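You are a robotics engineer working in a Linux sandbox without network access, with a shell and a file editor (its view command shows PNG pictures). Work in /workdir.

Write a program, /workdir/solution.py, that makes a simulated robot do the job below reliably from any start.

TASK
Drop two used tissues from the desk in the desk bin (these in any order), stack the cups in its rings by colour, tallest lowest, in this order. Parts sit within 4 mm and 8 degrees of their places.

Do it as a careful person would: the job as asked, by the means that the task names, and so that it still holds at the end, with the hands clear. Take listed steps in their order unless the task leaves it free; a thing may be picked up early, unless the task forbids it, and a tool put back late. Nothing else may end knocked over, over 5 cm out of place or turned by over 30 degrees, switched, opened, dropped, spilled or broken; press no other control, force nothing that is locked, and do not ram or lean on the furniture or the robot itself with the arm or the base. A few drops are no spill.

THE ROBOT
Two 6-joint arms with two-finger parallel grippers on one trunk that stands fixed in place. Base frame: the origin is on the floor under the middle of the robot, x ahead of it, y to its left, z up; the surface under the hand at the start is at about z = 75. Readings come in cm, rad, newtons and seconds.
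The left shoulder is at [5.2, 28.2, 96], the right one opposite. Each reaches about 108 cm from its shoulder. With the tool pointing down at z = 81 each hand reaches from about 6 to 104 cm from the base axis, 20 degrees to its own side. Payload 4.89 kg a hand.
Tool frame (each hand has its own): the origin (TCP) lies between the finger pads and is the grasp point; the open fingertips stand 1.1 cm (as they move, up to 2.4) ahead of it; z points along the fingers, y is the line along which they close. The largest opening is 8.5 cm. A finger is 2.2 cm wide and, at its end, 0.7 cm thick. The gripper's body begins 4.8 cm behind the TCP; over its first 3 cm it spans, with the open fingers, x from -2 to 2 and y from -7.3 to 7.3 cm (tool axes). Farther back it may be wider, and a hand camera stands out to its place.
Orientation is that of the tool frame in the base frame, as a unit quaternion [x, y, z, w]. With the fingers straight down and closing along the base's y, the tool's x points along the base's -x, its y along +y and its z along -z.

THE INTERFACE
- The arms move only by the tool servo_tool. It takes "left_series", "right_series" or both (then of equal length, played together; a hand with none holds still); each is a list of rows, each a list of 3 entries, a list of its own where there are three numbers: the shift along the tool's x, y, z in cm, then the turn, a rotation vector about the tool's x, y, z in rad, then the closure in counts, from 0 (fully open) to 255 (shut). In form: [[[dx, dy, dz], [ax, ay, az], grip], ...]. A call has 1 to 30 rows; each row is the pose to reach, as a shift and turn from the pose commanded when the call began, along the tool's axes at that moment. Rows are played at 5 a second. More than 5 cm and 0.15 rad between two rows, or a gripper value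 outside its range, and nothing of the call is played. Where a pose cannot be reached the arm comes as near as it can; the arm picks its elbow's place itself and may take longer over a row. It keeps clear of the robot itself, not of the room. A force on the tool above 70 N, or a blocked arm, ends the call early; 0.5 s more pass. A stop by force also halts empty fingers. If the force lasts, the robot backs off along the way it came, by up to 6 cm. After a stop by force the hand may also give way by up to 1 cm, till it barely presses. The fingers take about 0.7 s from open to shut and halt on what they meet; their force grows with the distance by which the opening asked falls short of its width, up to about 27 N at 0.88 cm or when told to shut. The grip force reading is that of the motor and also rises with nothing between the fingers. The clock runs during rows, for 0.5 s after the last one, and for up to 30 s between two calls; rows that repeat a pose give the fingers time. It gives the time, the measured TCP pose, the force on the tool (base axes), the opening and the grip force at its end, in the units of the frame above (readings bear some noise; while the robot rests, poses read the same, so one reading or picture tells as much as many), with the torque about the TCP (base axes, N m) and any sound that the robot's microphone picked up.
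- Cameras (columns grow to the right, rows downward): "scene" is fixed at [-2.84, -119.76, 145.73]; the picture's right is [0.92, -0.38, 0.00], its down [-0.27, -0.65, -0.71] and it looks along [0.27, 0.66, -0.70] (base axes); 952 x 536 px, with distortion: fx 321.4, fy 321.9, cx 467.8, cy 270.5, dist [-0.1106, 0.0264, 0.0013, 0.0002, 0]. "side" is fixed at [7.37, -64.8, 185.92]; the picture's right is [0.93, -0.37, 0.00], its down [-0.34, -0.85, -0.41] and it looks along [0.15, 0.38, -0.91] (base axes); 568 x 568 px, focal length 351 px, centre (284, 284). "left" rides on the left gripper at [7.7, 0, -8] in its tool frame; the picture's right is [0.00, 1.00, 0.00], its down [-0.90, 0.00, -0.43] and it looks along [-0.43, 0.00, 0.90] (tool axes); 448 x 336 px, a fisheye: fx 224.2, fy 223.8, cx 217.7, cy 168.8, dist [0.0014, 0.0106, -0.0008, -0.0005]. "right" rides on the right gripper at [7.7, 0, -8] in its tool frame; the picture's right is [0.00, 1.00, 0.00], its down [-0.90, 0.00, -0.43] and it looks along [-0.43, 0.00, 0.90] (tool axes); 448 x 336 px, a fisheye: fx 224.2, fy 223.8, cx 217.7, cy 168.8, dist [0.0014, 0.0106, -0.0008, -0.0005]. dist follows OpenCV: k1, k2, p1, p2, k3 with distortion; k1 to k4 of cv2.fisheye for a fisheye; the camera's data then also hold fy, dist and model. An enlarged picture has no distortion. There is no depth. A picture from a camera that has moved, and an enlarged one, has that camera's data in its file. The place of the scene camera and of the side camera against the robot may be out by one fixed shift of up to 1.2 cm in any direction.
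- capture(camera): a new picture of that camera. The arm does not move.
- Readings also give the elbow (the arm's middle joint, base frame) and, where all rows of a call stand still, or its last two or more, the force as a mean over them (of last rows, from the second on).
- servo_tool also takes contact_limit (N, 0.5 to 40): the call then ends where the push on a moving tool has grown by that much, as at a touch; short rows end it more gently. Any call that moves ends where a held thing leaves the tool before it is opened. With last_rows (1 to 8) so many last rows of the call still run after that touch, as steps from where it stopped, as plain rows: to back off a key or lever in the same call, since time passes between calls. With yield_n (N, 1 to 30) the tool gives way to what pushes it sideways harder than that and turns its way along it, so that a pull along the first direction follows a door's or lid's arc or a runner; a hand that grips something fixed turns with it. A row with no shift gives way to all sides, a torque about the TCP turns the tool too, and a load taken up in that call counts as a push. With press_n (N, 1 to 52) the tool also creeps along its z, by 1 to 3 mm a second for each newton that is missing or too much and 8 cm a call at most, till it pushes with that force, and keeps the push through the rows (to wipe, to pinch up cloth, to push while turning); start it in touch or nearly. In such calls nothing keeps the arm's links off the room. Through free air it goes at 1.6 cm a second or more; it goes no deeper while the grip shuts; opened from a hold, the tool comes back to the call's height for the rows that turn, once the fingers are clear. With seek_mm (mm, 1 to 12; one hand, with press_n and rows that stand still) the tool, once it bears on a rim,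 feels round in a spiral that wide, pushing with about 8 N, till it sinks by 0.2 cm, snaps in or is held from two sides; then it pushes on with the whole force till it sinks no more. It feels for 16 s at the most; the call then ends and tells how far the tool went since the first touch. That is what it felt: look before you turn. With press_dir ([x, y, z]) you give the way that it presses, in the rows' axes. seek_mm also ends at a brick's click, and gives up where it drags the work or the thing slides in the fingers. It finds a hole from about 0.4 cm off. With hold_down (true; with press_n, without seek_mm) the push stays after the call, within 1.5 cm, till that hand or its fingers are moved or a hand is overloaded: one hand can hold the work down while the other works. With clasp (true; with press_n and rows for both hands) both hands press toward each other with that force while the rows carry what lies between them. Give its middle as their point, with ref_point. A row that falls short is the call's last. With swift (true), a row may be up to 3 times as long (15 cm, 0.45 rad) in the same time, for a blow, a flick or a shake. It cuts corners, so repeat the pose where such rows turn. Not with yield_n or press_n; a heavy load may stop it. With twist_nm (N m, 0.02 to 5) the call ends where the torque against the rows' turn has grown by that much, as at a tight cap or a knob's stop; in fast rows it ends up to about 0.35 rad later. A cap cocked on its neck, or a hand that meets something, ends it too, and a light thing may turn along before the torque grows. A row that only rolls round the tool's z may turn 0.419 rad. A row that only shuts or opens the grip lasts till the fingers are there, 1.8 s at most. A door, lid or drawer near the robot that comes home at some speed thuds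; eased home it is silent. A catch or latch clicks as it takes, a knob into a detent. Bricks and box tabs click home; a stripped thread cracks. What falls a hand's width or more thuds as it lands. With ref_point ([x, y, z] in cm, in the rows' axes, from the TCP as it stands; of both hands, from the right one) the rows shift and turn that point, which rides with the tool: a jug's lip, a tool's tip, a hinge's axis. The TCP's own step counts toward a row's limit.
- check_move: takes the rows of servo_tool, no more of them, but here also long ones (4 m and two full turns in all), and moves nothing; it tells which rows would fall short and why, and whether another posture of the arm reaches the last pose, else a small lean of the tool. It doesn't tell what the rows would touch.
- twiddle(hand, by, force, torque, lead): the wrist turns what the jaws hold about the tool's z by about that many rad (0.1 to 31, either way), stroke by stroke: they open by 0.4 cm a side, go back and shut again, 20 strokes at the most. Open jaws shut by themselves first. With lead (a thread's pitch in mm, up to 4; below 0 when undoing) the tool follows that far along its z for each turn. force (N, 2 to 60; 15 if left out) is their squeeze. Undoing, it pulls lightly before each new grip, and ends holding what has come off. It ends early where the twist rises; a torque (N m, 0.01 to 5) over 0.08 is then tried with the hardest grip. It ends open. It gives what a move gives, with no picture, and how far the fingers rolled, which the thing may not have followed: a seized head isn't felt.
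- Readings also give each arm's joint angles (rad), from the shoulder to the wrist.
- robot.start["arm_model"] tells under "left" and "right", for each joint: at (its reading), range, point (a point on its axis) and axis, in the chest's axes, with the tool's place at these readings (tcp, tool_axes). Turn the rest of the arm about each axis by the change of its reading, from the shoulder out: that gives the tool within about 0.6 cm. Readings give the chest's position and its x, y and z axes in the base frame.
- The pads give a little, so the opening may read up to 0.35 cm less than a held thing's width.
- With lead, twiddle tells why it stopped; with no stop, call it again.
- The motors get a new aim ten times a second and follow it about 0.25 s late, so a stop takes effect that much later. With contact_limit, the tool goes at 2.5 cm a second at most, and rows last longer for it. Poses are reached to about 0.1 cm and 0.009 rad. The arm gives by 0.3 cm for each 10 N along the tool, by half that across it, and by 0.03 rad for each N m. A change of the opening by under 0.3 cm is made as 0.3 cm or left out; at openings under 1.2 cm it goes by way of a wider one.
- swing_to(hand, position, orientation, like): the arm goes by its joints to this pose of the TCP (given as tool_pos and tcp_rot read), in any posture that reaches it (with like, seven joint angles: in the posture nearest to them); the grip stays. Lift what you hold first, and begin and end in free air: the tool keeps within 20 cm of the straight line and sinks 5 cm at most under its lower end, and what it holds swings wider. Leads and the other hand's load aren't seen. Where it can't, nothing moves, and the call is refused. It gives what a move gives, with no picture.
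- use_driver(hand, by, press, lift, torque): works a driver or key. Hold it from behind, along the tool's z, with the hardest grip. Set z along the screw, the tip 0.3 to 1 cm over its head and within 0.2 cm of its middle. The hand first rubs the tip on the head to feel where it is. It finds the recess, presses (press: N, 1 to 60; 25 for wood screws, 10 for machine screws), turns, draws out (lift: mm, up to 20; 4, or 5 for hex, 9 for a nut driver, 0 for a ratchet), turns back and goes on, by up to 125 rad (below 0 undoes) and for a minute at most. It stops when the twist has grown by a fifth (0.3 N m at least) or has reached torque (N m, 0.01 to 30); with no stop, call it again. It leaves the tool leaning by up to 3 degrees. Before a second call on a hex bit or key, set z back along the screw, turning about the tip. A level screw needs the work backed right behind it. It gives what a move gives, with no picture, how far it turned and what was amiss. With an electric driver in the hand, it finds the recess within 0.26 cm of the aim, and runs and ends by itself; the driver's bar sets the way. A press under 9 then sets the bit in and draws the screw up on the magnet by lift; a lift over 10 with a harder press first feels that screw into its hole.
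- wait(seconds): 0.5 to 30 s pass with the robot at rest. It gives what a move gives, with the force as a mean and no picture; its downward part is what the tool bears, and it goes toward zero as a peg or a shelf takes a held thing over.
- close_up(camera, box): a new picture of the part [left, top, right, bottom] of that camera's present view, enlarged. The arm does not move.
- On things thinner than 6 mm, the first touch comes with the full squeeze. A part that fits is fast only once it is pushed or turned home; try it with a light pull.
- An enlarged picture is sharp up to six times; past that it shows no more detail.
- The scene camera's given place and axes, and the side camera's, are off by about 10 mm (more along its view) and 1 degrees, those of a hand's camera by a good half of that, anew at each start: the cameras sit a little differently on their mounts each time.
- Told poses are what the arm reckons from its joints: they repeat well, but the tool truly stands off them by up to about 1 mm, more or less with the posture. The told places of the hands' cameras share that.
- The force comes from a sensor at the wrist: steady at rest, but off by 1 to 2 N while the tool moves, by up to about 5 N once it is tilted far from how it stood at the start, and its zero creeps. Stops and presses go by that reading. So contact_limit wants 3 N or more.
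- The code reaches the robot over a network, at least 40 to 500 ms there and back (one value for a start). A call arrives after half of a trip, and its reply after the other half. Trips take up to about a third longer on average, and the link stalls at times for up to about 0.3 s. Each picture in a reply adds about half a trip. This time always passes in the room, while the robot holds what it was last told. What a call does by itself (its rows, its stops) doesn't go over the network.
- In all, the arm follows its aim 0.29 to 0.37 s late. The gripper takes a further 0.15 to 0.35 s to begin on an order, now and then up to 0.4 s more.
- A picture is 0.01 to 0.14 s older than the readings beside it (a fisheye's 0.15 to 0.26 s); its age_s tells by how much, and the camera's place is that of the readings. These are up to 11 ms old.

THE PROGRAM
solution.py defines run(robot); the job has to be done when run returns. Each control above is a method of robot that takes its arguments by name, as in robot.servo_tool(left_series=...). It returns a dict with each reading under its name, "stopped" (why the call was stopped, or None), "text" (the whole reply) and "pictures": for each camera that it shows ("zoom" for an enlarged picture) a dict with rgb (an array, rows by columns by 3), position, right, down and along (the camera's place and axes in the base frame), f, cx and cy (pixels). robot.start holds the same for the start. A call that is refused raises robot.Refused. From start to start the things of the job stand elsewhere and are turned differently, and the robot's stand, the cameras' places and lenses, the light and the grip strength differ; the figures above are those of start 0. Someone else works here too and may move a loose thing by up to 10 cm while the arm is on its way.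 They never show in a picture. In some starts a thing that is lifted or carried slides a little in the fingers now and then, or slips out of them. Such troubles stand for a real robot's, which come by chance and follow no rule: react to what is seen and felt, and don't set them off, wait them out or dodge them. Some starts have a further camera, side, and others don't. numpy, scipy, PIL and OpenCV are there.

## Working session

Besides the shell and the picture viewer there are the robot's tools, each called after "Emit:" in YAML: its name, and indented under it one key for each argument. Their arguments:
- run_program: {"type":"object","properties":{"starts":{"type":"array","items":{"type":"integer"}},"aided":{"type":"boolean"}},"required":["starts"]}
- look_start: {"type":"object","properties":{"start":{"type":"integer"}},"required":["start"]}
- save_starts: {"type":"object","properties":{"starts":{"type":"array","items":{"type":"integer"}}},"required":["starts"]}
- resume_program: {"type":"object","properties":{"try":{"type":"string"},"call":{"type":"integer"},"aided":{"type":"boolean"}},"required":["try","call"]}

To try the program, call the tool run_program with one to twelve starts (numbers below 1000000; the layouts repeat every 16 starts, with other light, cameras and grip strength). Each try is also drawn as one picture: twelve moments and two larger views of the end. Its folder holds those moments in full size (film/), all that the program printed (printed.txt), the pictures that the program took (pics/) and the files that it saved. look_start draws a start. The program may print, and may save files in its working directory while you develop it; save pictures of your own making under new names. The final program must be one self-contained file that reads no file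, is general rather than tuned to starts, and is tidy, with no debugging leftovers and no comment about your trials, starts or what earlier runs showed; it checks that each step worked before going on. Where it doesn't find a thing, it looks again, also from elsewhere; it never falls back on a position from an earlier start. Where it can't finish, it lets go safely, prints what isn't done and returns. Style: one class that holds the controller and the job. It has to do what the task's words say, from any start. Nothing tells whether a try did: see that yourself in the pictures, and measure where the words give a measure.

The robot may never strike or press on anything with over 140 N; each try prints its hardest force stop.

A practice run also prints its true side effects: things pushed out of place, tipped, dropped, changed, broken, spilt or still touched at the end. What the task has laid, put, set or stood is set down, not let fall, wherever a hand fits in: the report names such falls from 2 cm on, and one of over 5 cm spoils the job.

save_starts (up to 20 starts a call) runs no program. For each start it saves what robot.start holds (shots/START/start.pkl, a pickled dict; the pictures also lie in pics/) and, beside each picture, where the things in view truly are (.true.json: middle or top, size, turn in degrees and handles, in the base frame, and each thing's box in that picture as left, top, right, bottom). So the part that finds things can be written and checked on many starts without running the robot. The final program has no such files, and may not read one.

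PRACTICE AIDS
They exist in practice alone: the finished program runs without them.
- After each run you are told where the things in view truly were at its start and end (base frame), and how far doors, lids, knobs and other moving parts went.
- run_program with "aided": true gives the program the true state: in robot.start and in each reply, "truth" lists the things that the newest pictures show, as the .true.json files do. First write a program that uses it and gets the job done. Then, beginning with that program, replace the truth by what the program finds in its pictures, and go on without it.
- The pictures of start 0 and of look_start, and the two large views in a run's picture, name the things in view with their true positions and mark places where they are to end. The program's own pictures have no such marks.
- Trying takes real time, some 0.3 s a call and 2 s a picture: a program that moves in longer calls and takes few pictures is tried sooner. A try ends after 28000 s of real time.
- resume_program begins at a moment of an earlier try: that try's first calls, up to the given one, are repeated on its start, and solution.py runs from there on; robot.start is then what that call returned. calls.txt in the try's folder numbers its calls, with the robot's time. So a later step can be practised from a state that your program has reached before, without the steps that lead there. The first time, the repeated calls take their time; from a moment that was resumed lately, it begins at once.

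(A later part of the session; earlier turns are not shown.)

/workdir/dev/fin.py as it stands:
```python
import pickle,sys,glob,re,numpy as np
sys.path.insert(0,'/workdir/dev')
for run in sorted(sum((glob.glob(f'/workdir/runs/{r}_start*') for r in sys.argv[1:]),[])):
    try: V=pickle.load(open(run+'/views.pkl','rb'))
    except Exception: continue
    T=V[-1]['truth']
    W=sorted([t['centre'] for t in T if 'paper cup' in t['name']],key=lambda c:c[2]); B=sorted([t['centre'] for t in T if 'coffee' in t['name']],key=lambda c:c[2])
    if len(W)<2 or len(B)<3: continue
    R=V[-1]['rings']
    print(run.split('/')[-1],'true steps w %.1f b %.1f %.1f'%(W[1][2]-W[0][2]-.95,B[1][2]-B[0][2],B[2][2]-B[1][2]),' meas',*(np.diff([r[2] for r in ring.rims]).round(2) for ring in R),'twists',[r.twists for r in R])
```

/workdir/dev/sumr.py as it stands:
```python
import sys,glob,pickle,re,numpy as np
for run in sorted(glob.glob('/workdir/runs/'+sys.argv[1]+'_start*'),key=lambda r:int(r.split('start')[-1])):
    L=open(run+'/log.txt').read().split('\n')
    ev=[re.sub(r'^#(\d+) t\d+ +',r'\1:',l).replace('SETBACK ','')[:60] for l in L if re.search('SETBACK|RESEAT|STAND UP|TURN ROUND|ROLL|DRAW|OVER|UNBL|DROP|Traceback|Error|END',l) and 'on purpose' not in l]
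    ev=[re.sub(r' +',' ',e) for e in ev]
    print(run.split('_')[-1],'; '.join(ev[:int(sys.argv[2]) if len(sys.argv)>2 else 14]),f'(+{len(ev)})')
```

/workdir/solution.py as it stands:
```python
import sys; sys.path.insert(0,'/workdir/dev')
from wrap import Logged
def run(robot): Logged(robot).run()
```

Emit:
run_program:
  starts: [239,202,229,230,211,212,259,220]
  aided: true

```text
start 239: the program ran to its end; ended at 466 s after 218 calls; force stops 0; side effects: none; picture: runs/052_start239/film.png
truly, at the start (base frame, cm): used tissue middle [37.9, 36.3, 76.1], its own corners [[29.7, 44.1, 75.0], [33.8, 34.2, 77.0], [44.5, 29.6, 78.5], [42.5, 39.7, 78.3]], 69% lying open; desk bin middle [36.6, 12.4, 79.6], turned -99.0 degrees; used tissue middle [39.0, 54.4, 76.1], its own corners [[33.3, 58.0, 79.3], [33.0, 47.5, 75.2], [46.3, 48.8, 78.4], [46.3, 62.1, 75.0]], 75% lying open; tall used paper cup middle [51.9, -10.3, 80.8], turned -2.0 degrees; short used paper cup middle [32.5, -23.1, 79.8], turned 142.0 degrees; used coffee cup middle [37.0, -9.6, 78.0], turned -98.0 degrees; used coffee cup middle [52.8, -21.6, 78.0], turned -69.0 degrees; used coffee cup middle [44.4, -34.6, 78.0], turned -84.0 degrees; bottle cap middle [75.5, -23.7, 94.0], turned -90.0 degrees; large notebook middle [62.5, 32.1, 75.2], turned -118.0 degrees; large notebook cover middle [63.7, 32.3, 75.5], turned to -0.0 degrees (shut 0.0, open 175.0); click pad middle [71.8, 12.3, 76.6], slid to -0.0 (shut 0.0, open 0.1); down arrow key middle [77.1, -0.1, 76.6], slid to -0.0 (shut 0.0, open 0.1); forward arrow key middle [77.1, -2.0, 76.6], slid to -0.0 (shut 0.0, open 0.1); up arrow key middle [77.1, 1.7, 76.6], slid to -0.0 (shut 0.0, open 0.1); back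 arrow key middle [77.0, 3.7, 76.6], slid to -0.0 (shut 0.0, open 0.1)
truly, at the end (base frame, cm): used tissue middle [36.4, 14.5, 77.2], its own corners [[27.1, 13.8, 76.2], [34.7, 12.2, 76.8], [43.3, 15.0, 80.1], [38.1, 18.1, 77.6]], 46% lying open; desk bin middle [36.6, 12.4, 79.6], turned -99.0 degrees; used tissue middle [37.1, 18.2, 78.7], its own corners [[31.5, 17.5, 80.4], [34.3, 12.2, 79.6], [41.6, 16.9, 83.0], [43.0, 24.1, 76.2]], 42% lying open; tall used paper cup middle [39.9, 0.9, 81.6], turned 54.0 degrees; short used paper cup middle [39.9, 0.9, 85.2], turned 144.0 degrees; used coffee cup middle [30.1, 2.3, 78.8], turned -68.0 degrees; used coffee cup middle [30.1, 2.3, 81.2], turned -20.0 degrees; used coffee cup middle [30.1, 2.3, 83.4], turned -42.0 degrees
truly, parts that move: large notebook cover turns from 0 (shut) to 175 (open) degrees: -0 at the start, -0 to -0 on the way, -0 at the end; click pad slides from 0 (shut) to 1 (open) mm: -0 at the start, -0 to -0 on the way, -0 at the end; down arrow key slides from 0 (shut) to 1 (open) mm: -0 at the start, -0 to -0 on the way, -0 at the end; forward arrow key slides from 0 (shut) to 1 (open) mm: -0 at the start, -0 to -0 on the way, -0 at the end; up arrow key slides from 0 (shut) to 1 (open) mm: -0 at the start, -0 to -0 on the way, -0 at the end; back arrow key slides from 0 (shut) to 1 (open) mm: -0 at the start, -0 to -0 on the way, -0 at the end; wipes lid turns from 0 (shut) to 150 (open) degrees: 170 at the start, 170 to 170 on the way, 170 at the end; earbud case lid turns from 0 (shut) to 105 (open) degrees: -0 at the start, -0 to -0 on the way, -0 at the end
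Done.

start 202: the program ran to its end; ended at 491 s after 292 calls; force stops 0; side effects: none; picture: runs/052_start202/film.png
truly, at the start (base frame, cm): used tissue middle [39.0, 49.4, 76.1], its own corners [[33.3, 53.0, 79.3], [32.9, 42.5, 75.2], [46.3, 43.8, 78.4], [46.3, 57.1, 75.0]], 75% lying open; desk bin middle [43.4, 5.1, 79.8], turned -174.0 degrees; used tissue middle [37.9, 31.3, 76.1], its own corners [[29.7, 39.1, 75.0], [33.8, 29.2, 77.0], [44.5, 24.6, 78.5], [42.5, 34.7, 78.3]], 69% lying open; tall used paper cup middle [51.4, -16.6, 80.8], turned 45.0 degrees; short used paper cup middle [33.0, -28.5, 79.8], turned 92.0 degrees; used coffee cup middle [38.1, -12.7, 78.0], turned -87.0 degrees; used coffee cup middle [52.1, -29.7, 78.0], turned -87.0 degrees; used coffee cup middle [44.1, -39.8, 78.0], turned -60.0 degrees; bottle cap middle [75.5, -28.7, 94.0], turned -90.0 degrees; drinking bottle middle [75.5, -28.5, 84.5], turned -90.0 degrees; large notebook cover middle [62.5, 25.4, 75.5], turned to -0.0 degrees (shut 0.0, open 175.0); charging plug middle [56.5, -36.9, 75.4], turned 90.0 degrees; earbud case lid middle [76.4, 28.0, 77.1], turned to -0.0 degrees (shut 0.0, open 105.0); sticky note middle [65.0, -58.9, 106.0], turned -180.0 degrees; ctrl key middle [76.8, 20.2, 76.6], slid to -0.0 (shut 0.0, open 0.1); earbud case middle [76.5, 28.0, 75.7], turned -78.0 degrees
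truly, at the end (base frame, cm): used tissue middle [48.1, 4.4, 77.2], its own corners [[38.2, 8.0, 76.5], [44.9, 1.7, 77.5], [55.7, 2.6, 79.9], [51.9, 7.1, 77.4]], 55% lying open; desk bin middle [43.4, 5.1, 79.8], turned -174.0 degrees; used tissue middle [48.9, 8.1, 78.6], its own corners [[42.7, 8.4, 79.8], [44.4, 2.2, 78.6], [53.1, 7.8, 82.1], [53.7, 14.3, 76.5]], 41% lying open; tall used paper cup middle [33.0, -1.0, 81.6], turned 45.0 degrees; short used paper cup middle [33.0, -1.1, 85.3], turned 90.0 degrees; used coffee cup middle [31.8, 8.8, 79.0], turned -74.0 degrees; used coffee cup middle [31.9, 8.8, 81.2], turned -96.0 degrees; used coffee cup middle [31.9, 8.7, 83.4], turned -96.0 degrees
truly, parts that move: large notebook cover turns from 0 (shut) to 175 (open) degrees: -0 at the start, -0 to -0 on the way, -0 at the end; earbud case lid turns from 0 (shut) to 105 (open) degrees: -0 at the start, -0 to -0 on the way, -0 at the end; ctrl key slides from 0 (shut) to 1 (open) mm: -0 at the start, -0 to -0 on the way, -0 at the end; shift key slides from 0 (shut) to 1 (open) mm: -0 at the start, -0 to -0 on the way, -0 at the end; click pad slides from 0 (shut) to 1 (open) mm: -0 at the start, -0 to -0 on the way, -0 at the end; space key slides from 0 (shut) to 1 (open) mm: -0 at the start, -0 to -0 on the way, -0 at the end; small notebook cover turns from 0 (shut) to 175 (open) degrees: -0 at the start, -0 to -0 on the way, -0 at the end; back arrow key slides from 0 (shut) to 1 (open) mm: -0 at the start, -0 to -0 on the way, -0 at the end
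Done.

start 229: the program ran to its end; ended at 583 s after 356 calls; force stops 0; side effects: none; picture: runs/052_start229/film.png
truly, at the start (base frame, cm): used tissue middle [42.0, 42.6, 76.2], its own corners [[33.9, 50.4, 75.0], [38.1, 40.7, 76.5], [46.4, 37.5, 78.3], [46.6, 45.4, 78.2]], 66% lying open; desk bin middle [50.3, 21.2, 79.8], turned 115.0 degrees; used tissue middle [44.0, 59.4, 76.1], its own corners [[38.3, 63.0, 79.3], [38.0, 52.5, 75.2], [51.3, 53.8, 78.4], [51.3, 67.1, 75.0]], 75% lying open; tall used paper cup middle [51.9, -10.0, 80.8], turned -5.0 degrees; short used paper cup middle [39.1, -17.1, 79.8], turned -71.0 degrees; used coffee cup middle [42.2, -4.7, 78.0], turned -106.0 degrees; used coffee cup middle [55.3, -23.0, 78.0], turned -76.0 degrees; used coffee cup middle [42.8, -32.6, 78.0], turned -94.0 degrees; bottle cap middle [80.5, -18.7, 94.0], turned -90.0 degrees; large notebook cover middle [68.8, 37.3, 75.5], turned to -0.0 degrees (shut 0.0, open 175.0); drinking bottle middle [80.5, -18.5, 84.5], turned -90.0 degrees; wet wipe middle [82.8, 56.1, 80.4], its own corners [[76.5, 51.7, 80.3], [75.8, 58.7, 80.7], [89.2, 60.1, 80.7], [89.9, 53.1, 80.3]], 36% lying open; wipes lid middle [82.2, 62.0, 82.5], turned to 170.0 degrees (shut 0.0, open 150.0); earbud case lid middle [81.4, 38.0, 77.1], turned to -0.0 degrees (shut 0.0, open 105.0); wet wipes pack middle [82.8, 56.1, 78.5], turned -84.0 degrees; forward arrow key middle [82.1, 3.0, 76.6], slid to -0.0 (shut 0.0, open 0.1)
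truly, at the end (base frame, cm): used tissue middle [51.9, 15.4, 77.4], its own corners [[41.8, 16.9, 76.2], [49.1, 13.9, 76.8], [56.0, 14.0, 79.5], [55.6, 19.2, 77.0]], 46% lying open; desk bin middle [50.3, 21.2, 79.8], turned 115.0 degrees; used tissue middle [52.9, 18.1, 78.6], its own corners [[48.0, 20.3, 81.9], [50.6, 11.9, 80.5], [59.4, 16.7, 81.9], [59.6, 24.1, 76.7]], 48% lying open; tall used paper cup middle [40.9, 29.1, 81.6], turned -39.0 degrees; short used paper cup middle [40.8, 29.1, 85.3], turned -61.0 degrees; used coffee cup middle [50.2, 33.2, 79.0], turned -140.0 degrees; used coffee cup middle [50.2, 33.1, 81.2], turned -95.0 degrees; used coffee cup middle [50.2, 33.1, 83.6], turned -101.0 degrees; large notebook cover middle [68.8, 37.3, 75.5], turned to -0.0 degrees (shut 0.0, open 175.0); click pad middle [76.8, 17.3, 76.6], slid to -0.0 (shut 0.0, open 0.1); earbud case lid middle [81.4, 38.0, 77.1], turned to -0.0 degrees (shut 0.0, open 105.0); ctrl key middle [81.8, 30.1, 76.6], slid to -0.0 (shut 0.0, open 0.1); fn key middle [81.8, 28.1, 76.6], slid to -0.0 (shut 0.0, open 0.1); lock key middle [81.8, 26.2, 76.6], slid to -0.0 (shut 0.0, open 0.1); alt key middle [81.8, 24.3, 76.6], slid to -0.0 (shut 0.0, open 0.1); shift key middle [83.6, 29.2, 76.6], slid to -0.0 (shut 0.0, open 0.1)
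truly, parts that move: large notebook cover turns from 0 (shut) to 175 (open) degrees: -0 at the start, -0 to -0 on the way, -0 at the end; wipes lid turns from 0 (shut) to 150 (open) degrees: 170 at the start, 170 to 170 on the way, 170 at the end; earbud case lid turns from 0 (shut) to 105 (open) degrees: -0 at the start, -0 to -0 on the way, -0 at the end; forward arrow key slides from 0 (shut) to 1 (open) mm: -0 at the start, -0 to -0 on the way, -0 at the end; small notebook cover turns from 0 (shut) to 175 (open) degrees: -0 at the start, -0 to -0 on the way, -0 at the end; click pad slides from 0 (shut) to 1 (open) mm: -0 at the start, -0 to -0 on the way, -0 at the end; ctrl key slides from 0 (shut) to 1 (open) mm: -0 at the start, -0 to -0 on the way, -0 at the end; fn key slides from 0 (shut) to 1 (open) mm: -0 at the start, -0 to -0 on the way, -0 at the end
Done.

start 230: the program ran to its end; ended at 465 s after 221 calls; force stops 0; side effects: none; picture: runs/052_start230/film.png
truly, at the start (base frame, cm): used tissue middle [32.9, 36.3, 76.1], its own corners [[24.7, 44.1, 75.0], [28.8, 34.2, 77.0], [39.5, 29.6, 78.5], [37.5, 39.7, 78.3]], 69% lying open; desk bin middle [35.4, 5.6, 79.6], turned 175.0 degrees; used tissue middle [34.0, 54.4, 76.1], its own corners [[28.3, 58.0, 79.3], [27.9, 47.5, 75.2], [41.3, 48.8, 78.4], [41.3, 62.1, 75.0]], 75% lying open; tall used paper cup middle [44.9, -14.4, 80.8], turned -63.0 degrees; short used paper cup middle [26.1, -26.8, 79.8], turned -74.0 degrees; used coffee cup middle [28.8, -14.1, 78.0], turned -115.0 degrees; used coffee cup middle [43.7, -24.9, 78.0], turned -98.0 degrees; used coffee cup middle [32.3, -37.0, 78.0], turned -74.0 degrees; bottle cap middle [70.5, -23.7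, 94.0], turned -90.0 degrees; wet wipe middle [72.8, 51.1, 80.4], its own corners [[66.5, 46.7, 80.3], [65.7, 53.7, 80.7], [79.2, 55.1, 80.7], [79.9, 48.1, 80.3]], 36% lying open; wipes lid middle [72.2, 57.0, 82.5], turned to 170.0 degrees (shut 0.0, open 150.0); wet wipes pack middle [72.8, 51.2, 78.5], turned -84.0 degrees; earbud case lid middle [71.4, 33.0, 77.1], turned to -0.0 degrees (shut 0.0, open 105.0); small notebook cover middle [71.3, 48.3, 75.4], turned to -0.0 degrees (shut 0.0, open 175.0); small notebook middle [71.3, 48.3, 75.2], turned 39.0 degrees; earbud case middle [71.5, 33.0, 75.7], turned -78.0 degrees
truly, at the end (base frame, cm): used tissue middle [38.4, 4.3, 77.2], its own corners [[30.3, 10.1, 76.2], [34.2, 3.5, 76.5], [44.0, 0.6, 79.5], [44.0, 6.8, 78.0]], 47% lying open; desk bin middle [35.4, 5.6, 79.6], turned 175.0 degrees; used tissue middle [40.3, 7.2, 78.7], its own corners [[35.2, 7.8, 82.4], [37.9, 2.4, 78.5], [45.0, 3.6, 83.1], [46.7, 13.8, 76.2]], 47% lying open; tall used paper cup middle [24.1, 1.6, 81.6], turned -57.0 degrees; short used paper cup middle [24.1, 1.6, 85.2], turned -79.0 degrees; used coffee cup middle [24.8, 11.6, 78.8], turned -90.0 degrees; used coffee cup middle [24.8, 11.6, 81.0], turned -67.0 degrees; used coffee cup middle [24.8, 11.6, 83.2], turned -44.0 degrees
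truly, parts that move: wipes lid turns from 0 (shut) to 150 (open) degrees: 170 at the start, 170 to 170 on the way, 170 at the end; earbud case lid turns from 0 (shut) to 105 (open) degrees: -0 at the start, -0 to -0 on the way, -0 at the end; small notebook cover turns from 0 (shut) to 175 (open) degrees: -0 at the start, -0 to -0 on the way, -0 at the end; large notebook cover turns from 0 (shut) to 175 (open) degrees: -0 at the start, -0 to -0 on the way, -0 at the end; click pad slides from 0 (shut) to 1 (open) mm: -0 at the start, -0 to -0 on the way, -0 at the end; ctrl key slides from 0 (shut) to 1 (open) mm: -0 at the start, -0 to -0 on the way, -0 at the end; back arrow key slides from 0 (shut) to 1 (open) mm: -0 at the start, -0 to -0 on the way, -0 at the end; space key slides from 0 (shut) to 1 (open) mm: -0 at the start, -0 to -0 on the way, -0 at the end
Done.

start 211: the program ran to its end; ended at 545 s after 325 calls; force stops 0; side effects: none; picture: runs/052_start211/film.png
truly, at the start (base frame, cm): used tissue middle [32.7, 31.7, 76.1], its own corners [[24.4, 39.5, 75.0], [28.7, 29.7, 76.5], [39.0, 24.8, 78.5], [37.3, 34.9, 78.4]], 69% lying open; desk bin middle [40.0, 7.9, 79.9], turned 88.0 degrees; used tissue middle [34.0, 49.4, 76.1], its own corners [[28.3, 53.0, 79.3], [27.9, 42.5, 75.2], [41.3, 43.8, 78.4], [41.3, 57.1, 75.0]], 75% lying open; tall used paper cup middle [41.4, -16.4, 80.8], turned 55.0 degrees; short used paper cup middle [28.6, -28.5, 79.8], turned -74.0 degrees; used coffee cup middle [30.6, -17.6, 78.0], turned -96.0 degrees; used coffee cup middle [45.5, -27.1, 78.0], turned -76.0 degrees; used coffee cup middle [37.0, -40.8, 78.0], turned -93.0 degrees; wipes lid middle [72.2, 52.0, 82.5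], turned to 170.0 degrees (shut 0.0, open 150.0); wet wipe middle [72.8, 46.1, 80.4], its own corners [[66.5, 41.7, 80.3], [65.7, 48.7, 80.7], [79.2, 50.1, 80.7], [79.9, 43.1, 80.3]], 36% lying open; wet wipes pack middle [72.8, 46.2, 78.5], turned -84.0 degrees; bottle cap middle [70.5, -28.7, 94.0], turned -90.0 degrees; small notebook cover middle [71.3, 43.3, 75.4], turned to -0.0 degrees (shut 0.0, open 175.0); small notebook middle [71.3, 43.3, 75.2], turned 39.0 degrees; earbud case lid middle [71.4, 28.0, 77.1], turned to -0.0 degrees (shut 0.0, open 105.0); large notebook cover middle [54.1, 26.9, 75.8], turned to 2.0 degrees (shut 0.0, open 175.0)
truly, at the end (base frame, cm): used tissue middle [39.5, 1.8, 77.5], its own corners [[30.2, 4.8, 79.8], [36.0, 0.1, 76.7], [45.3, -2.8, 79.9], [42.4, 3.9, 76.8]], 48% lying open; desk bin middle [40.0, 7.9, 79.9], turned 88.0 degrees; used tissue middle [39.2, 4.7, 78.7], its own corners [[33.2, 5.6, 80.3], [36.0, -1.0, 78.6], [43.1, 5.4, 82.3], [44.2, 10.5, 76.6]], 39% lying open; tall used paper cup middle [35.4, 19.2, 81.7], turned 131.0 degrees; short used paper cup middle [35.4, 19.2, 85.3], turned -49.0 degrees; used coffee cup middle [45.5, 18.9, 79.2], turned -48.0 degrees; used coffee cup middle [45.4, 18.9, 81.5], turned -28.0 degrees; used coffee cup middle [45.4, 18.9, 83.7], turned -50.0 degrees; large notebook cover middle [54.1, 26.9, 75.8], turned to 1.9 degrees (shut 0.0, open 175.0); large notebook middle [52.9, 26.5, 75.3], turned -107.0 degrees; click pad middle [66.8, 7.4, 76.6], slid to -0.0 (shut 0.0, open 0.1); ctrl key middle [71.8, 20.2, 76.6], slid to -0.0 (shut 0.0, open 0.1); earbud case lid middle [71.4, 28.0, 77.1], turned to -0.0 degrees (shut 0.0, open 105.0); shift key middle [73.6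, 19.2, 76.6], slid to -0.0 (shut 0.0, open 0.1)
truly, parts that move: wipes lid turns from 0 (shut) to 150 (open) degrees: 170 at the start, 170 to 170 on the way, 170 at the end; small notebook cover turns from 0 (shut) to 175 (open) degrees: -0 at the start, -0 to -0 on the way, -0 at the end; earbud case lid turns from 0 (shut) to 105 (open) degrees: -0 at the start, -0 to -0 on the way, -0 at the end; large notebook cover turns from 0 (shut) to 175 (open) degrees: 2 at the start, 1.9 to 2 on the way, 1.9 at the end; click pad slides from 0 (shut) to 1 (open) mm: -0 at the start, -0 to -0 on the way, -0 at the end; ctrl key slides from 0 (shut) to 1 (open) mm: -0 at the start, -0 to -0 on the way, -0 at the end; space key slides from 0 (shut) to 1 (open) mm: -0 at the start, -0 to -0 on the way, -0 at the end; second shift key slides from 0 (shut) to 1 (open) mm: -0 at the start, -0 to -0 on the way, -0 at the end
Done.

start 212: the program ran to its end; ended at 520 s after 267 calls; force stops 0; side effects: none; picture: runs/052_start212/film.png
truly, at the start (base frame, cm): used tissue middle [44.0, 44.4, 76.1], its own corners [[38.3, 48.0, 79.3], [38.0, 37.5, 75.2], [51.3, 38.8, 78.4], [51.3, 52.1, 75.0]], 75% lying open; desk bin middle [52.7, 1.0, 79.6], turned -22.0 degrees; used tissue middle [42.9, 26.3, 76.1], its own corners [[34.7, 34.1, 75.0], [38.8, 24.2, 77.0], [49.5, 19.6, 78.5], [47.5, 29.7, 78.3]], 69% lying open; tall used paper cup middle [57.1, -20.6, 80.8], turned 174.0 degrees; short used paper cup middle [41.5, -33.4, 79.8], turned 150.0 degrees; used coffee cup middle [43.9, -21.2, 78.0], turned -69.0 degrees; used coffee cup middle [54.9, -36.7, 78.0], turned -93.0 degrees; used coffee cup middle [44.8, -45.3, 78.0],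 turned -70.0 degrees; bottle cap middle [80.5, -33.7, 94.0], turned -90.0 degrees; drinking bottle middle [80.5, -33.5, 84.5], turned -90.0 degrees; sticky note middle [70.0, -64.0, 106.0], turned 180.0 degrees; large notebook middle [67.5, 22.1, 75.2], turned -118.0 degrees; large notebook cover middle [68.7, 22.3, 75.5], turned to -0.0 degrees (shut 0.0, open 175.0); charging plug middle [61.5, -41.9, 75.4], turned 90.0 degrees
truly, at the end (base frame, cm): used tissue middle [48.0, 0.6, 77.3], its own corners [[39.6, 6.0, 76.2], [44.0, 0.4, 77.1], [51.2, -5.2, 77.7], [53.7, 2.0, 77.6]], 42% lying open; desk bin middle [52.7, 1.0, 79.6], turned -22.0 degrees; used tissue middle [48.3, 4.3, 78.6], its own corners [[42.3, 3.5, 80.0], [44.7, -1.6, 78.9], [54.5, 2.8, 82.4], [53.9, 10.6, 76.2]], 45% lying open; tall used paper cup middle [64.6, 1.5, 81.6], turned 170.0 degrees; short used paper cup middle [64.6, 1.5, 85.2], turned 148.0 degrees; used coffee cup middle [60.9, -7.7, 78.8], turned -62.0 degrees; used coffee cup middle [60.9, -7.7, 81.0], turned -62.0 degrees; used coffee cup middle [60.9, -7.7, 83.2], turned -39.0 degrees; bottle cap middle [80.5, -33.7, 94.0], turned -90.0 degrees; click pad middle [76.8, 2.3, 76.6], slid to -0.0 (shut 0.0, open 0.1); up arrow key middle [82.1, -8.3, 76.6], slid to -0.0 (shut 0.0, open 0.1); back arrow key middle [82.0, -6.3, 76.6], slid to -0.0 (shut 0.0, open 0.1); down arrow key middle [82.1, -10.1, 76.6], slid to -0.0 (shut 0.0, open 0.1); second alt key middle [82.0, -4.3, 76.6], slid to -0.0 (shut 0.0, open 0.1); forward arrow key middle [82.1, -12.0, 76.6], slid to -0.0 (shut 0.0, open 0.1); second shift key middle [83.9, -9.0, 76.6], slid to -0.0 (shut 0.0, open 0.1)
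truly, parts that move: large notebook cover turns from 0 (shut) to 175 (open) degrees: -0 at the start, -0 to -0 on the way, -0 at the end; click pad slides from 0 (shut) to 1 (open) mm: -0 at the start, -0 to -0 on the way, -0 at the end; earbud case lid turns from 0 (shut) to 105 (open) degrees: -0 at the start, -0 to -0 on the way, -0 at the end; ctrl key slides from 0 (shut) to 1 (open) mm: -0 at the start, -0 to -0 on the way, -0 at the end; small notebook cover turns from 0 (shut) to 175 (open) degrees: -0 at the start, -0 to -0 on the way, -0 at the end; fn key slides from 0 (shut) to 1 (open) mm: -0 at the start, -0 to -0 on the way, -0 at the end; space key slides from 0 (shut) to 1 (open) mm: -0 at the start, -0 to -0 on the way, -0 at the end; alt key slides from 0 (shut) to 1 (open) mm: -0 at the start, -0 to -0 on the way, -0 at the end
Done.

start 259: the program ran to its end; ended at 462 s after 267 calls; force stops 0; side effects: none; picture: runs/052_start259/film.png
truly, at the start (base frame, cm): used tissue middle [32.7, 31.7, 76.1], its own corners [[24.4, 39.5, 75.0], [28.7, 29.7, 76.5], [39.0, 24.8, 78.5], [37.3, 34.9, 78.4]], 69% lying open; desk bin middle [40.0, 7.9, 79.9], turned 88.0 degrees; used tissue middle [34.0, 49.4, 76.1], its own corners [[28.3, 53.0, 79.3], [27.9, 42.5, 75.2], [41.3, 43.8, 78.4], [41.3, 57.1, 75.0]], 75% lying open; tall used paper cup middle [41.4, -16.4, 80.8], turned 55.0 degrees; short used paper cup middle [28.6, -28.5, 79.8], turned -74.0 degrees; used coffee cup middle [30.6, -17.6, 78.0], turned -96.0 degrees; used coffee cup middle [45.5, -27.1, 78.0], turned -76.0 degrees; used coffee cup middle [37.0, -40.8, 78.0], turned -93.0 degrees; bottle cap middle [70.5, -28.7, 94.0], turned -90.0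 degrees; wipes lid middle [72.2, 52.0, 82.5], turned to 170.0 degrees (shut 0.0, open 150.0); wet wipe middle [72.8, 46.1, 80.4], its own corners [[66.5, 41.7, 80.3], [65.7, 48.7, 80.7], [79.2, 50.1, 80.7], [79.9, 43.1, 80.3]], 36% lying open; large notebook cover middle [54.1, 26.9, 75.8], turned to 2.0 degrees (shut 0.0, open 175.0); wet wipes pack middle [72.8, 46.2, 78.5], turned -84.0 degrees; earbud case lid middle [71.4, 28.0, 77.1], turned to -0.0 degrees (shut 0.0, open 105.0); small notebook cover middle [71.3, 43.3, 75.4], turned to -0.0 degrees (shut 0.0, open 175.0); small notebook middle [71.3, 43.3, 75.2], turned 39.0 degrees
truly, at the end (base frame, cm): used tissue middle [39.4, 1.8, 77.4], its own corners [[30.2, 5.1, 80.7], [36.1, -0.4, 78.1], [47.9, -1.5, 80.3], [42.1, 4.3, 76.8]], 56% lying open; desk bin middle [40.0, 7.9, 79.9], turned 88.0 degrees; used tissue middle [39.9, 5.0, 78.7], its own corners [[35.3, 4.4, 81.3], [36.6, -1.3, 78.8], [45.8, 5.9, 81.1], [44.7, 11.4, 76.6]], 40% lying open; tall used paper cup middle [35.4, 19.1, 81.7], turned 120.0 degrees; short used paper cup middle [35.2, 19.1, 85.3], turned -82.0 degrees; used coffee cup middle [45.6, 18.7, 79.2], turned -163.0 degrees; used coffee cup middle [45.6, 18.7, 81.4], turned -28.0 degrees; used coffee cup middle [45.5, 18.7, 83.5], turned -28.0 degrees; large notebook cover middle [54.1, 26.9, 75.8], turned to 1.9 degrees (shut 0.0, open 175.0); click pad middle [66.8, 7.4, 76.6], slid to -0.0 (shut 0.0, open 0.1); earbud case lid middle [71.4, 28.0, 77.1], turned to -0.0 degrees (shut 0.0, open 105.0); shift key middle [73.6, 19.2, 76.6], slid to -0.0 (shut 0.0, open 0.1); space key middle [71.9, 7.5, 76.6], slid to -0.0 (shut 0.0, open 0.1)
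truly, parts that move: wipes lid turns from 0 (shut) to 150 (open) degrees: 170 at the start, 170 to 170 on the way, 170 at the end; large notebook cover turns from 0 (shut) to 175 (open) degrees: 2 at the start, 1.9 to 2 on the way, 1.9 at the end; earbud case lid turns from 0 (shut) to 105 (open) degrees: -0 at the start, -0 to -0 on the way, -0 at the end; small notebook cover turns from 0 (shut) to 175 (open) degrees: -0 at the start, -0 to -0 on the way, -0 at the end; click pad slides from 0 (shut) to 1 (open) mm: -0 at the start, -0 to -0 on the way, -0 at the end; space key slides from 0 (shut) to 1 (open) mm: -0 at the start, -0 to -0 on the way, -0 at the end; second shift key slides from 0 (shut) to 1 (open) mm: -0 at the start, -0 to -0 on the way, -0 at the end; enter key slides from 0 (shut) to 1 (open) mm: -0 at the start, -0 to -0 on the way, -0 at the end
Done.

start 220: the program ran to its end; ended at 587 s after 305 calls; force stops 0; side effects: none; picture: runs/052_start220/film.png
truly, at the start (base frame, cm): used tissue middle [39.0, 49.4, 76.1], its own corners [[33.3, 53.0, 79.3], [33.0, 42.5, 75.2], [46.3, 43.8, 78.4], [46.3, 57.1, 75.0]], 75% lying open; desk bin middle [37.4, 4.2, 79.6], turned 101.0 degrees; used tissue middle [37.9, 31.3, 76.1], its own corners [[29.7, 39.1, 75.0], [33.8, 29.2, 77.0], [44.5, 24.6, 78.5], [42.5, 34.7, 78.3]], 69% lying open; tall used paper cup middle [47.8, -19.1, 80.8], turned -100.0 degrees; short used paper cup middle [30.8, -27.6, 79.8], turned -108.0 degrees; used coffee cup middle [36.3, -18.0, 78.0], turned -89.0 degrees; used coffee cup middle [52.0, -29.4, 78.0], turned -67.0 degrees; used coffee cup middle [43.2, -37.9, 78.0], turned -90.0 degrees; bottle cap middle [75.5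, -28.7, 94.0], turned -90.0 degrees; drinking bottle middle [75.5, -28.5, 84.5], turned -90.0 degrees; charging plug middle [56.5, -36.9, 75.4], turned 90.0 degrees; sticky note middle [65.0, -59.0, 106.0], turned 180.0 degrees; forward arrow key middle [77.1, -7.0, 76.6], slid to -0.0 (shut 0.0, open 0.1); down arrow key middle [77.1, -5.1, 76.6], slid to -0.0 (shut 0.0, open 0.1); up arrow key middle [77.1, -3.3, 76.6], slid to -0.0 (shut 0.0, open 0.1); second shift key middle [78.9, -4.0, 76.6], slid to -0.0 (shut 0.0, open 0.1)
truly, at the end (base frame, cm): used tissue middle [37.2, -2.3, 77.3], its own corners [[28.7, 3.5, 76.7], [32.9, -3.7, 76.6], [40.8, -8.0, 78.1], [41.9, -0.1, 77.3]], 48% lying open; desk bin middle [37.4, 4.2, 79.6], turned 101.0 degrees; used tissue middle [38.5, 0.7, 78.5], its own corners [[33.2, 2.9, 81.4], [36.0, -5.4, 79.7], [44.7, -1.2, 81.5], [45.2, 6.9, 76.3]], 46% lying open; tall used paper cup middle [30.3, 14.1, 81.6], turned -154.0 degrees; short used paper cup middle [30.3, 14.1, 85.2], turned -86.0 degrees; used coffee cup middle [40.3, 16.1, 78.8], turned -95.0 degrees; used coffee cup middle [40.3, 16.1, 81.0], turned -95.0 degrees; used coffee cup middle [40.3, 16.1, 83.2], turned -26.0 degrees; large notebook middle [62.5, 27.1, 75.2], turned -118.0 degrees; large notebook cover middle [63.7, 27.3, 75.5], turned to -0.0 degrees (shut 0.0, open 175.0)
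truly, parts that move: forward arrow key slides from 0 (shut) to 1 (open) mm: -0 at the start, -0 to -0 on the way, -0 at the end; down arrow key slides from 0 (shut) to 1 (open) mm: -0 at the start, -0 to -0 on the way, -0 at the end; up arrow key slides from 0 (shut) to 1 (open) mm: -0 at the start, -0 to -0 on the way, -0 at the end; second shift key slides from 0 (shut) to 1 (open) mm: -0 at the start, -0 to -0 on the way, -0 at the end; large notebook cover turns from 0 (shut) to 175 (open) degrees: -0 at the start, -0 to -0 on the way, -0 at the end; wipes lid turns from 0 (shut) to 150 (open) degrees: 170 at the start, 170 to 170 on the way, 170 at the end; earbud case lid turns from 0 (shut) to 105 (open) degrees: -0 at the start, -0 to -0 on the way, -0 at the end; ctrl key slides from 0 (shut) to 1 (open) mm: -0 at the start, -0 to -0 on the way, -0 at the end
Done.
```

```bash
cd /workdir; python3 dev/sumr.py 052 40 | cut -c1-330; python3 dev/fin.py 052 | cut -c1-160; cp dev/sol.py dev/sol_052.py; cp solution.py dev/stub.py; python3 -m pyflakes dev/sol.py 2>&1 | head; awk 'length>110' dev/sol.py | wc -l; grep -n "#" dev/sol.py | grep -v "# -----" | cut -c1-140
```

```text
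start202 183:RESEAT brown [0.15 0.04 0.17]; 206:RESEAT brown [-0.02 0.01 0.24]; 232:RESEAT brown [ 0.14 -0.04 0.21]; 292:END cpu 28 (+4)
start211 130:RESEAT white [-0.06 -0.09 0.23]; 154:RESEAT white [-0.09 -0.08 0.5 ]; 181:RESEAT white [-0.14 0.05 0.27]; 204:RESEAT white [-0. 0.15 0.26]; 325:END cpu 37 (+5)
start212 184:RESEAT brown [0.06 0.05 0.38]; 234:RESEAT brown [ 0.07 -0.02 0.29]; 267:END cpu 32 (+3)
start220 136:RESEAT white [ 0.14 -0.07 0.22]; 162:RESEAT white [-0.08 0.01 0.22]; 246:RESEAT brown [ 0.01 -0.02 0.38]; 305:END cpu 31 (+4)
start229 131:RESEAT white [-0.09 0.06 0.44]; 213:RESEAT brown [-0.04 0.08 0.22]; 269:RESEAT brown [0.04 0.09 0.27]; 294:RESEAT brown [ 0.02 -0. 0.2 ]; 318:RESEAT brown [ 0.12 -0.02 0.21]; 356:END cpu 39 (+6)
start230 221:END cpu 26 (+1)
start239 218:END cpu 26 (+1)
start259 213:RESEAT brown [-0.1 -0.06 0.18]; 236:RESEAT brown [-0.19 -0.07 0.35]; 267:END cpu 30 (+3)
052_start202 true steps w 2.8 b 2.2 2.2  meas [2.74] [2.14 2.23] twists [0, 0]
052_start211 true steps w 2.6 b 2.3 2.2  meas [2.68] [2.3  2.22] twists [0, 0]
052_start212 true steps w 2.7 b 2.2 2.2  meas [2.68] [2.18 2.17] twists [0, 1]
052_start220 true steps w 2.7 b 2.2 2.2  meas [2.7] [2.15 2.28] twists [0, 0]
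052_start229 true steps w 2.8 b 2.2 2.4  meas [2.71] [2.22 2.37] twists [0, 3]
052_start230 true steps w 2.7 b 2.2 2.2  meas [2.68] [2.12 2.25] twists [0, 0]
052_start239 true steps w 2.7 b 2.4 2.2  meas [2.7] [2.31 2.2 ] twists [0, 0]
052_start259 true steps w 2.6 b 2.2 2.1  meas [2.72] [2.15 2.24] twists [0, 2]
python3.13: No module named pyflakes
0
22:TRAVEL = 100.0                      # an empty hand clears everything within the work area here
25:WORK_DEPTH = 43.0                   # the work area reaches this far from the desk's front edge
26:PARKED = np.array([54.0, 29.0, 150.0, 0.0, 0.0, -0.8])      # the left hand, high over the right arm
29:SLANTS = np.linspace(-0.75, 0.75, 11)       # leans of the hand at a fallen cup
31:PUSH = 0.22                         # how far past its seat a cup is aimed, so that it beds in
33:ARM_BASE = np.array([6.0, 42.0])    # of the left arm; the right one is its mirror image
35:# What flanks the desk: how far beyond its side edge, and from how far behind its front edge on.
39:RING_OUT = 15.4                     # from the middle of the box to the line of the two rings
41:# radius, foot: of the rim's bead and of the base; height: of the bead over the base; depth: of the
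42:# grasp point under the bead. The rest are closures of the fingers in counts: on the way to a cup,
43:# round a standing, a lying and an upturned one, and to let it go.
51:# side: along the line of the rings; step: by how much a nested cup's rim stands over the one below.
55:# Colours as log(red / green) and log(green / blue), less those of the desk's wood.
66:        self.troubles = (RuntimeError, ValueError, robot.Refused)       # ValueError: a fit that breaks down
324:        burnt_out = (rgb[..., 2] > 235) & (rgb.min(2) > 200)        # white paper in strong light
1033:            elif cup.axis[2] > 0.3:     # the rim of a lying cup may be in shade
1322:            ring.rims = rims        # the next look at the ring tells which of them are left
```

```bash
cd /workdir; cp dev/sol.py solution.py; grep -n "open(\|pickle\|truth\|/workdir" solution.py; md5sum solution.py
```

```text
1170861f3978f23f30d1ea92c9e5005b  solution.py
```

Emit:
run_program:
  starts: [110,111,112,113,114,115,116,117,118,119,120,121]

```text
start 110: the program ran to its end; ended at 605 s after 374 calls; force stops 0; side effects: none; picture: runs/053_start110/film.png
truly, at the start (base frame, cm): used tissue middle [38.1, 32.2, 77.1], its own corners [[29.5, 39.0, 75.0], [34.5, 30.9, 77.7], [44.6, 25.1, 79.4], [43.2, 36.0, 79.2]], 61% lying open; desk bin middle [38.9, 12.7, 79.6], turned 77.0 degrees; used tissue middle [39.0, 49.4, 76.1], its own corners [[33.3, 53.0, 79.3], [32.9, 42.5, 75.2], [46.3, 43.8, 78.4], [46.3, 57.1, 75.0]], 75% lying open; tall used paper cup middle [50.4, -16.8, 80.8], turned 104.0 degrees; short used paper cup middle [39.0, -27.6, 79.8], turned 59.0 degrees; used coffee cup middle [40.0, -16.7, 78.0], turned -57.0 degrees; used coffee cup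 middle [50.2, -28.1, 78.0], turned -106.0 degrees; used coffee cup middle [44.5, -39.5, 78.0], turned -85.0 degrees; bottle cap middle [75.5, -28.7, 94.0], turned -90.0 degrees; wipes lid middle [77.2, 52.0, 82.5], turned to 170.0 degrees (shut 0.0, open 150.0); wet wipe middle [77.8, 46.1, 80.4], its own corners [[71.5, 41.7, 80.3], [70.7, 48.7, 80.7], [84.2, 50.1, 80.7], [84.9, 43.1, 80.3]], 36% lying open; large notebook middle [62.4, 27.2, 75.2], turned -118.0 degrees; large notebook cover middle [63.7, 27.3, 75.5], turned to -0.0 degrees (shut 0.0, open 175.0); wet wipes pack middle [77.8, 46.2, 78.5], turned -84.0 degrees; small notebook cover middle [76.3, 43.3, 75.4], turned to -0.0 degrees (shut 0.0, open 175.0); small notebook middle [76.3, 43.3, 75.2], turned 39.0 degrees
truly, at the end (base frame, cm): used tissue middle [38.3, 5.2, 78.0], its own corners [[36.8, 12.4, 76.2], [37.0, 5.2, 77.9], [33.6, -0.5, 79.6], [44.6, 1.9, 80.1]], 37% lying open; desk bin middle [38.9, 12.7, 79.6], turned 77.0 degrees; used tissue middle [37.4, 8.7, 79.3], its own corners [[32.2, 7.4, 80.9], [34.3, 2.8, 83.3], [42.3, 11.2, 82.0], [40.8, 16.0, 76.2]], 39% lying open; tall used paper cup middle [36.5, 24.6, 81.6], turned 158.0 degrees; short used paper cup middle [36.5, 24.6, 85.1], turned 69.0 degrees; used coffee cup middle [46.2, 22.2, 78.8], turned -15.0 degrees; used coffee cup middle [46.2, 22.2, 81.1], turned -60.0 degrees; used coffee cup middle [46.2, 22.2, 83.4], turned -36.0 degrees; large notebook middle [62.4, 27.2, 75.2], turned -118.0 degrees; large notebook cover middle [63.7, 27.3, 75.5], turned to -0.0 degrees (shut 0.0, open 175.0)
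truly, parts that move: wipes lid turns from 0 (shut) to 150 (open) degrees: 170 at the start, 170 to 170 on the way, 170 at the end; large notebook cover turns from 0 (shut) to 175 (open) degrees: -0 at the start, -0 to -0 on the way, -0 at the end; small notebook cover turns from 0 (shut) to 175 (open) degrees: -0 at the start, -0 to -0 on the way, -0 at the end; earbud case lid turns from 0 (shut) to 105 (open) degrees: -0 at the start, -0 to -0 on the way, -0 at the end; ctrl key slides from 0 (shut) to 1 (open) mm: -0 at the start, -0 to -0 on the way, -0 at the end; fn key slides from 0 (shut) to 1 (open) mm: -0 at the start, -0 to -0 on the way, -0 at the end; click pad slides from 0 (shut) to 1 (open) mm: -0 at the start, -0 to -0 on the way, -0 at the end; space key slides from 0 (shut) to 1 (open) mm: -0 at the start, -0 to -0 on the way, -0 at the end
Setback: the fingers do not come to rest on the short cup.
Setback: the coffee cup slipped out of the fingers.
Setback: the coffee cup is no longer where it was.
Done.

start 111: the program ran to its end; ended at 506 s after 293 calls; force stops 0; side effects: none; picture: runs/053_start111/film.png
truly, at the start (base frame, cm): used tissue middle [37.9, 36.3, 76.1], its own corners [[29.7, 44.1, 75.0], [33.8, 34.2, 77.0], [44.5, 29.6, 78.5], [42.5, 39.7, 78.3]], 69% lying open; desk bin middle [36.6, 12.4, 79.6], turned -99.0 degrees; used tissue middle [39.0, 54.4, 76.1], its own corners [[33.3, 58.0, 79.3], [32.9, 47.5, 75.2], [46.3, 48.8, 78.4], [46.3, 62.1, 75.0]], 75% lying open; tall used paper cup middle [51.9, -10.3, 80.8], turned -2.0 degrees; short used paper cup middle [32.5, -23.0, 79.8], turned 142.0 degrees; used coffee cup middle [37.0, -9.6, 78.0], turned -97.0 degrees; used coffee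 cup middle [52.8, -21.6, 78.0], turned -69.0 degrees; used coffee cup middle [44.4, -34.6, 78.0], turned -84.0 degrees; wipes lid middle [77.2, 57.0, 82.5], turned to 170.0 degrees (shut 0.0, open 150.0); wet wipe middle [77.8, 51.1, 80.4], its own corners [[71.5, 46.7, 80.3], [70.7, 53.7, 80.7], [84.2, 55.1, 80.7], [84.9, 48.1, 80.3]], 36% lying open; wet wipes pack middle [77.8, 51.2, 78.5], turned -84.0 degrees; bottle cap middle [75.5, -23.7, 94.0], turned -90.0 degrees; small notebook cover middle [76.3, 48.3, 75.4], turned to -0.0 degrees (shut 0.0, open 175.0); small notebook middle [76.3, 48.3, 75.2], turned 39.0 degrees; large notebook cover middle [63.7, 32.3, 75.5], turned to -0.0 degrees (shut 0.0, open 175.0); large notebook middle [62.4, 32.2, 75.2], turned -118.0 degrees
truly, at the end (base frame, cm): used tissue middle [37.2, 15.8, 77.1], its own corners [[27.5, 12.0, 76.2], [36.7, 12.7, 77.6], [45.0, 19.1, 79.5], [37.4, 19.1, 77.2]], 54% lying open; desk bin middle [36.6, 12.4, 79.6], turned -99.0 degrees; used tissue middle [37.9, 18.8, 78.5], its own corners [[32.7, 16.6, 79.8], [36.2, 12.7, 79.9], [43.6, 18.0, 82.3], [42.3, 26.0, 76.2]], 43% lying open; tall used paper cup middle [39.8, 0.6, 81.6], turned 54.0 degrees; short used paper cup middle [39.8, 0.6, 85.2], turned 144.0 degrees; used coffee cup middle [30.1, 2.4, 78.8], turned -172.0 degrees; used coffee cup middle [30.1, 2.4, 81.0], turned -104.0 degrees; used coffee cup middle [30.1, 2.4, 83.2], turned -15.0 degrees
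truly, parts that move: wipes lid turns from 0 (shut) to 150 (open) degrees: 170 at the start, 170 to 170 on the way, 170 at the end; small notebook cover turns from 0 (shut) to 175 (open) degrees: -0 at the start, -0 to -0 on the way, -0 at the end; large notebook cover turns from 0 (shut) to 175 (open) degrees: -0 at the start, -0 to -0 on the way, -0 at the end; earbud case lid turns from 0 (shut) to 105 (open) degrees: -0 at the start, -0 to -0 on the way, -0 at the end; ctrl key slides from 0 (shut) to 1 (open) mm: -0 at the start, -0 to -0 on the way, -0 at the end; fn key slides from 0 (shut) to 1 (open) mm: -0 at the start, -0 to -0 on the way, -0 at the end; click pad slides from 0 (shut) to 1 (open) mm: -0 at the start, -0 to -0 on the way, -0 at the end; alt key slides from 0 (shut) to 1 (open) mm: -0 at the start, -0 to -0 on the way, -0 at the end
Done.

start 112: the program ran to its end; ended at 571 s after 320 calls; force stops 0; side effects: none; picture: runs/053_start112/film.png
truly, at the start (base frame, cm): used tissue middle [44.0, 44.4, 76.1], its own corners [[38.3, 48.0, 79.3], [38.0, 37.5, 75.2], [51.3, 38.8, 78.4], [51.3, 52.1, 75.0]], 75% lying open; desk bin middle [52.6, 1.0, 79.6], turned -31.0 degrees; used tissue middle [42.9, 26.3, 76.1], its own corners [[34.7, 34.1, 75.0], [38.8, 24.2, 77.0], [49.5, 19.6, 78.5], [47.5, 29.7, 78.3]], 69% lying open; tall used paper cup middle [55.5, -23.9, 80.8], turned -91.0 degrees; short used paper cup middle [37.5, -33.0, 79.8], turned 73.0 degrees; used coffee cup middle [38.4, -23.0, 78.0], turned -104.0 degrees; used coffee cup middle [52.4, -33.2, 78.0], turned -74.0 degrees; used coffee cup middle [43.9, -43.4, 78.0], turned -116.0 degrees; bottle cap middle [80.5, -33.7, 94.0],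 turned -90.0 degrees; drinking bottle middle [80.5, -33.5, 84.5], turned -90.0 degrees; sticky note middle [70.0, -64.0, 106.0], turned 180.0 degrees; charging plug middle [61.5, -41.9, 75.4], turned 90.0 degrees; sticky note middle [82.0, -64.0, 108.0], turned 180.0 degrees; laptop charger middle [80.0, -61.8, 86.0], turned 180.0 degrees; large notebook middle [67.5, 22.1, 75.2], turned -118.0 degrees; large notebook cover middle [68.7, 22.3, 75.5], turned to -0.0 degrees (shut 0.0, open 175.0)
truly, at the end (base frame, cm): used tissue middle [48.3, 2.0, 77.4], its own corners [[38.0, 5.1, 76.2], [45.8, -3.3, 80.0], [56.2, -1.2, 80.6], [50.9, 3.9, 76.5]], 51% lying open; desk bin middle [52.6, 1.0, 79.6], turned -31.0 degrees; used tissue middle [49.0, 5.2, 78.7], its own corners [[43.3, 3.9, 79.9], [46.3, -0.7, 80.5], [54.2, 6.9, 82.4], [54.2, 11.2, 76.2]], 37% lying open; tall used paper cup middle [64.5, -0.3, 81.6], turned -92.0 degrees; short used paper cup middle [64.5, -0.3, 85.2], turned 66.0 degrees; used coffee cup middle [59.3, -8.9, 78.8], turned -77.0 degrees; used coffee cup middle [59.3, -8.9, 81.0], turned -32.0 degrees; used coffee cup middle [59.3, -8.9, 83.3], turned -77.0 degrees; bottle cap middle [80.5, -33.7, 94.0], turned -90.0 degrees; click pad middle [76.8, 2.3, 76.6], slid to -0.0 (shut 0.0, open 0.1); down arrow key middle [82.1, -10.1, 76.6], slid to -0.0 (shut 0.0, open 0.1); back arrow key middle [82.0, -6.3, 76.6], slid to -0.0 (shut 0.0, open 0.1); second shift key middle [83.9, -9.0, 76.6], slid to -0.0 (shut 0.0, open 0.1); drinking bottle middle [80.5, -33.5, 84.5], turned -90.0 degrees; enter key middle [85.6, -9.4, 76.6], slid to -0.0 (shut 0.0, open 0.1); space key middle [81.9, 2.5, 76.6], slid to -0.0 (shut 0.0, open 0.1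)
truly, parts that move: large notebook cover turns from 0 (shut) to 175 (open) degrees: -0 at the start, -0 to -0 on the way, -0 at the end; earbud case lid turns from 0 (shut) to 105 (open) degrees: -0 at the start, -0 to -0 on the way, -0 at the end; wipes lid turns from 0 (shut) to 150 (open) degrees: 170 at the start, 170 to 170 on the way, 170 at the end; ctrl key slides from 0 (shut) to 1 (open) mm: -0 at the start, -0 to -0 on the way, -0 at the end; click pad slides from 0 (shut) to 1 (open) mm: -0 at the start, -0 to -0 on the way, -0 at the end; small notebook cover turns from 0 (shut) to 175 (open) degrees: -0 at the start, -0 to -0 on the way, -0 at the end; fn key slides from 0 (shut) to 1 (open) mm: -0 at the start, -0 to -0 on the way, -0 at the end; space key slides from 0 (shut) to 1 (open) mm: -0 at the start, -0 to -0 on the way, -0 at the end
Done.

start 113: the program ran to its end; ended at 403 s after 226 calls; force stops 0; side effects: none; picture: runs/053_start113/film.png
truly, at the start (base frame, cm): used tissue middle [37.9, 41.3, 76.1], its own corners [[29.7, 49.1, 75.0], [33.8, 39.2, 77.0], [44.5, 34.6, 78.5], [42.5, 44.7, 78.3]], 69% lying open; desk bin middle [38.2, 15.2, 79.6], turned 99.0 degrees; used tissue middle [39.0, 59.4, 76.1], its own corners [[33.3, 63.0, 79.3], [33.0, 52.5, 75.2], [46.3, 53.8, 78.4], [46.3, 67.1, 75.0]], 75% lying open; tall used paper cup middle [48.5, -8.5, 80.8], turned 132.0 degrees; short used paper cup middle [30.6, -20.9, 79.8], turned -17.0 degrees; used coffee cup middle [35.1, -7.9, 78.0], turned -77.0 degrees; used coffee cup middle [47.7, -18.7, 78.0], turned -94.0 degrees; used coffee cup middle [40.7, -31.1, 78.0], turned -117.0 degrees; bottle cap middle [75.5, -18.7, 94.0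], turned -90.0 degrees; large notebook middle [62.5, 37.1, 75.2], turned -118.0 degrees; large notebook cover middle [63.8, 37.3, 75.5], turned to -0.0 degrees (shut 0.0, open 175.0)
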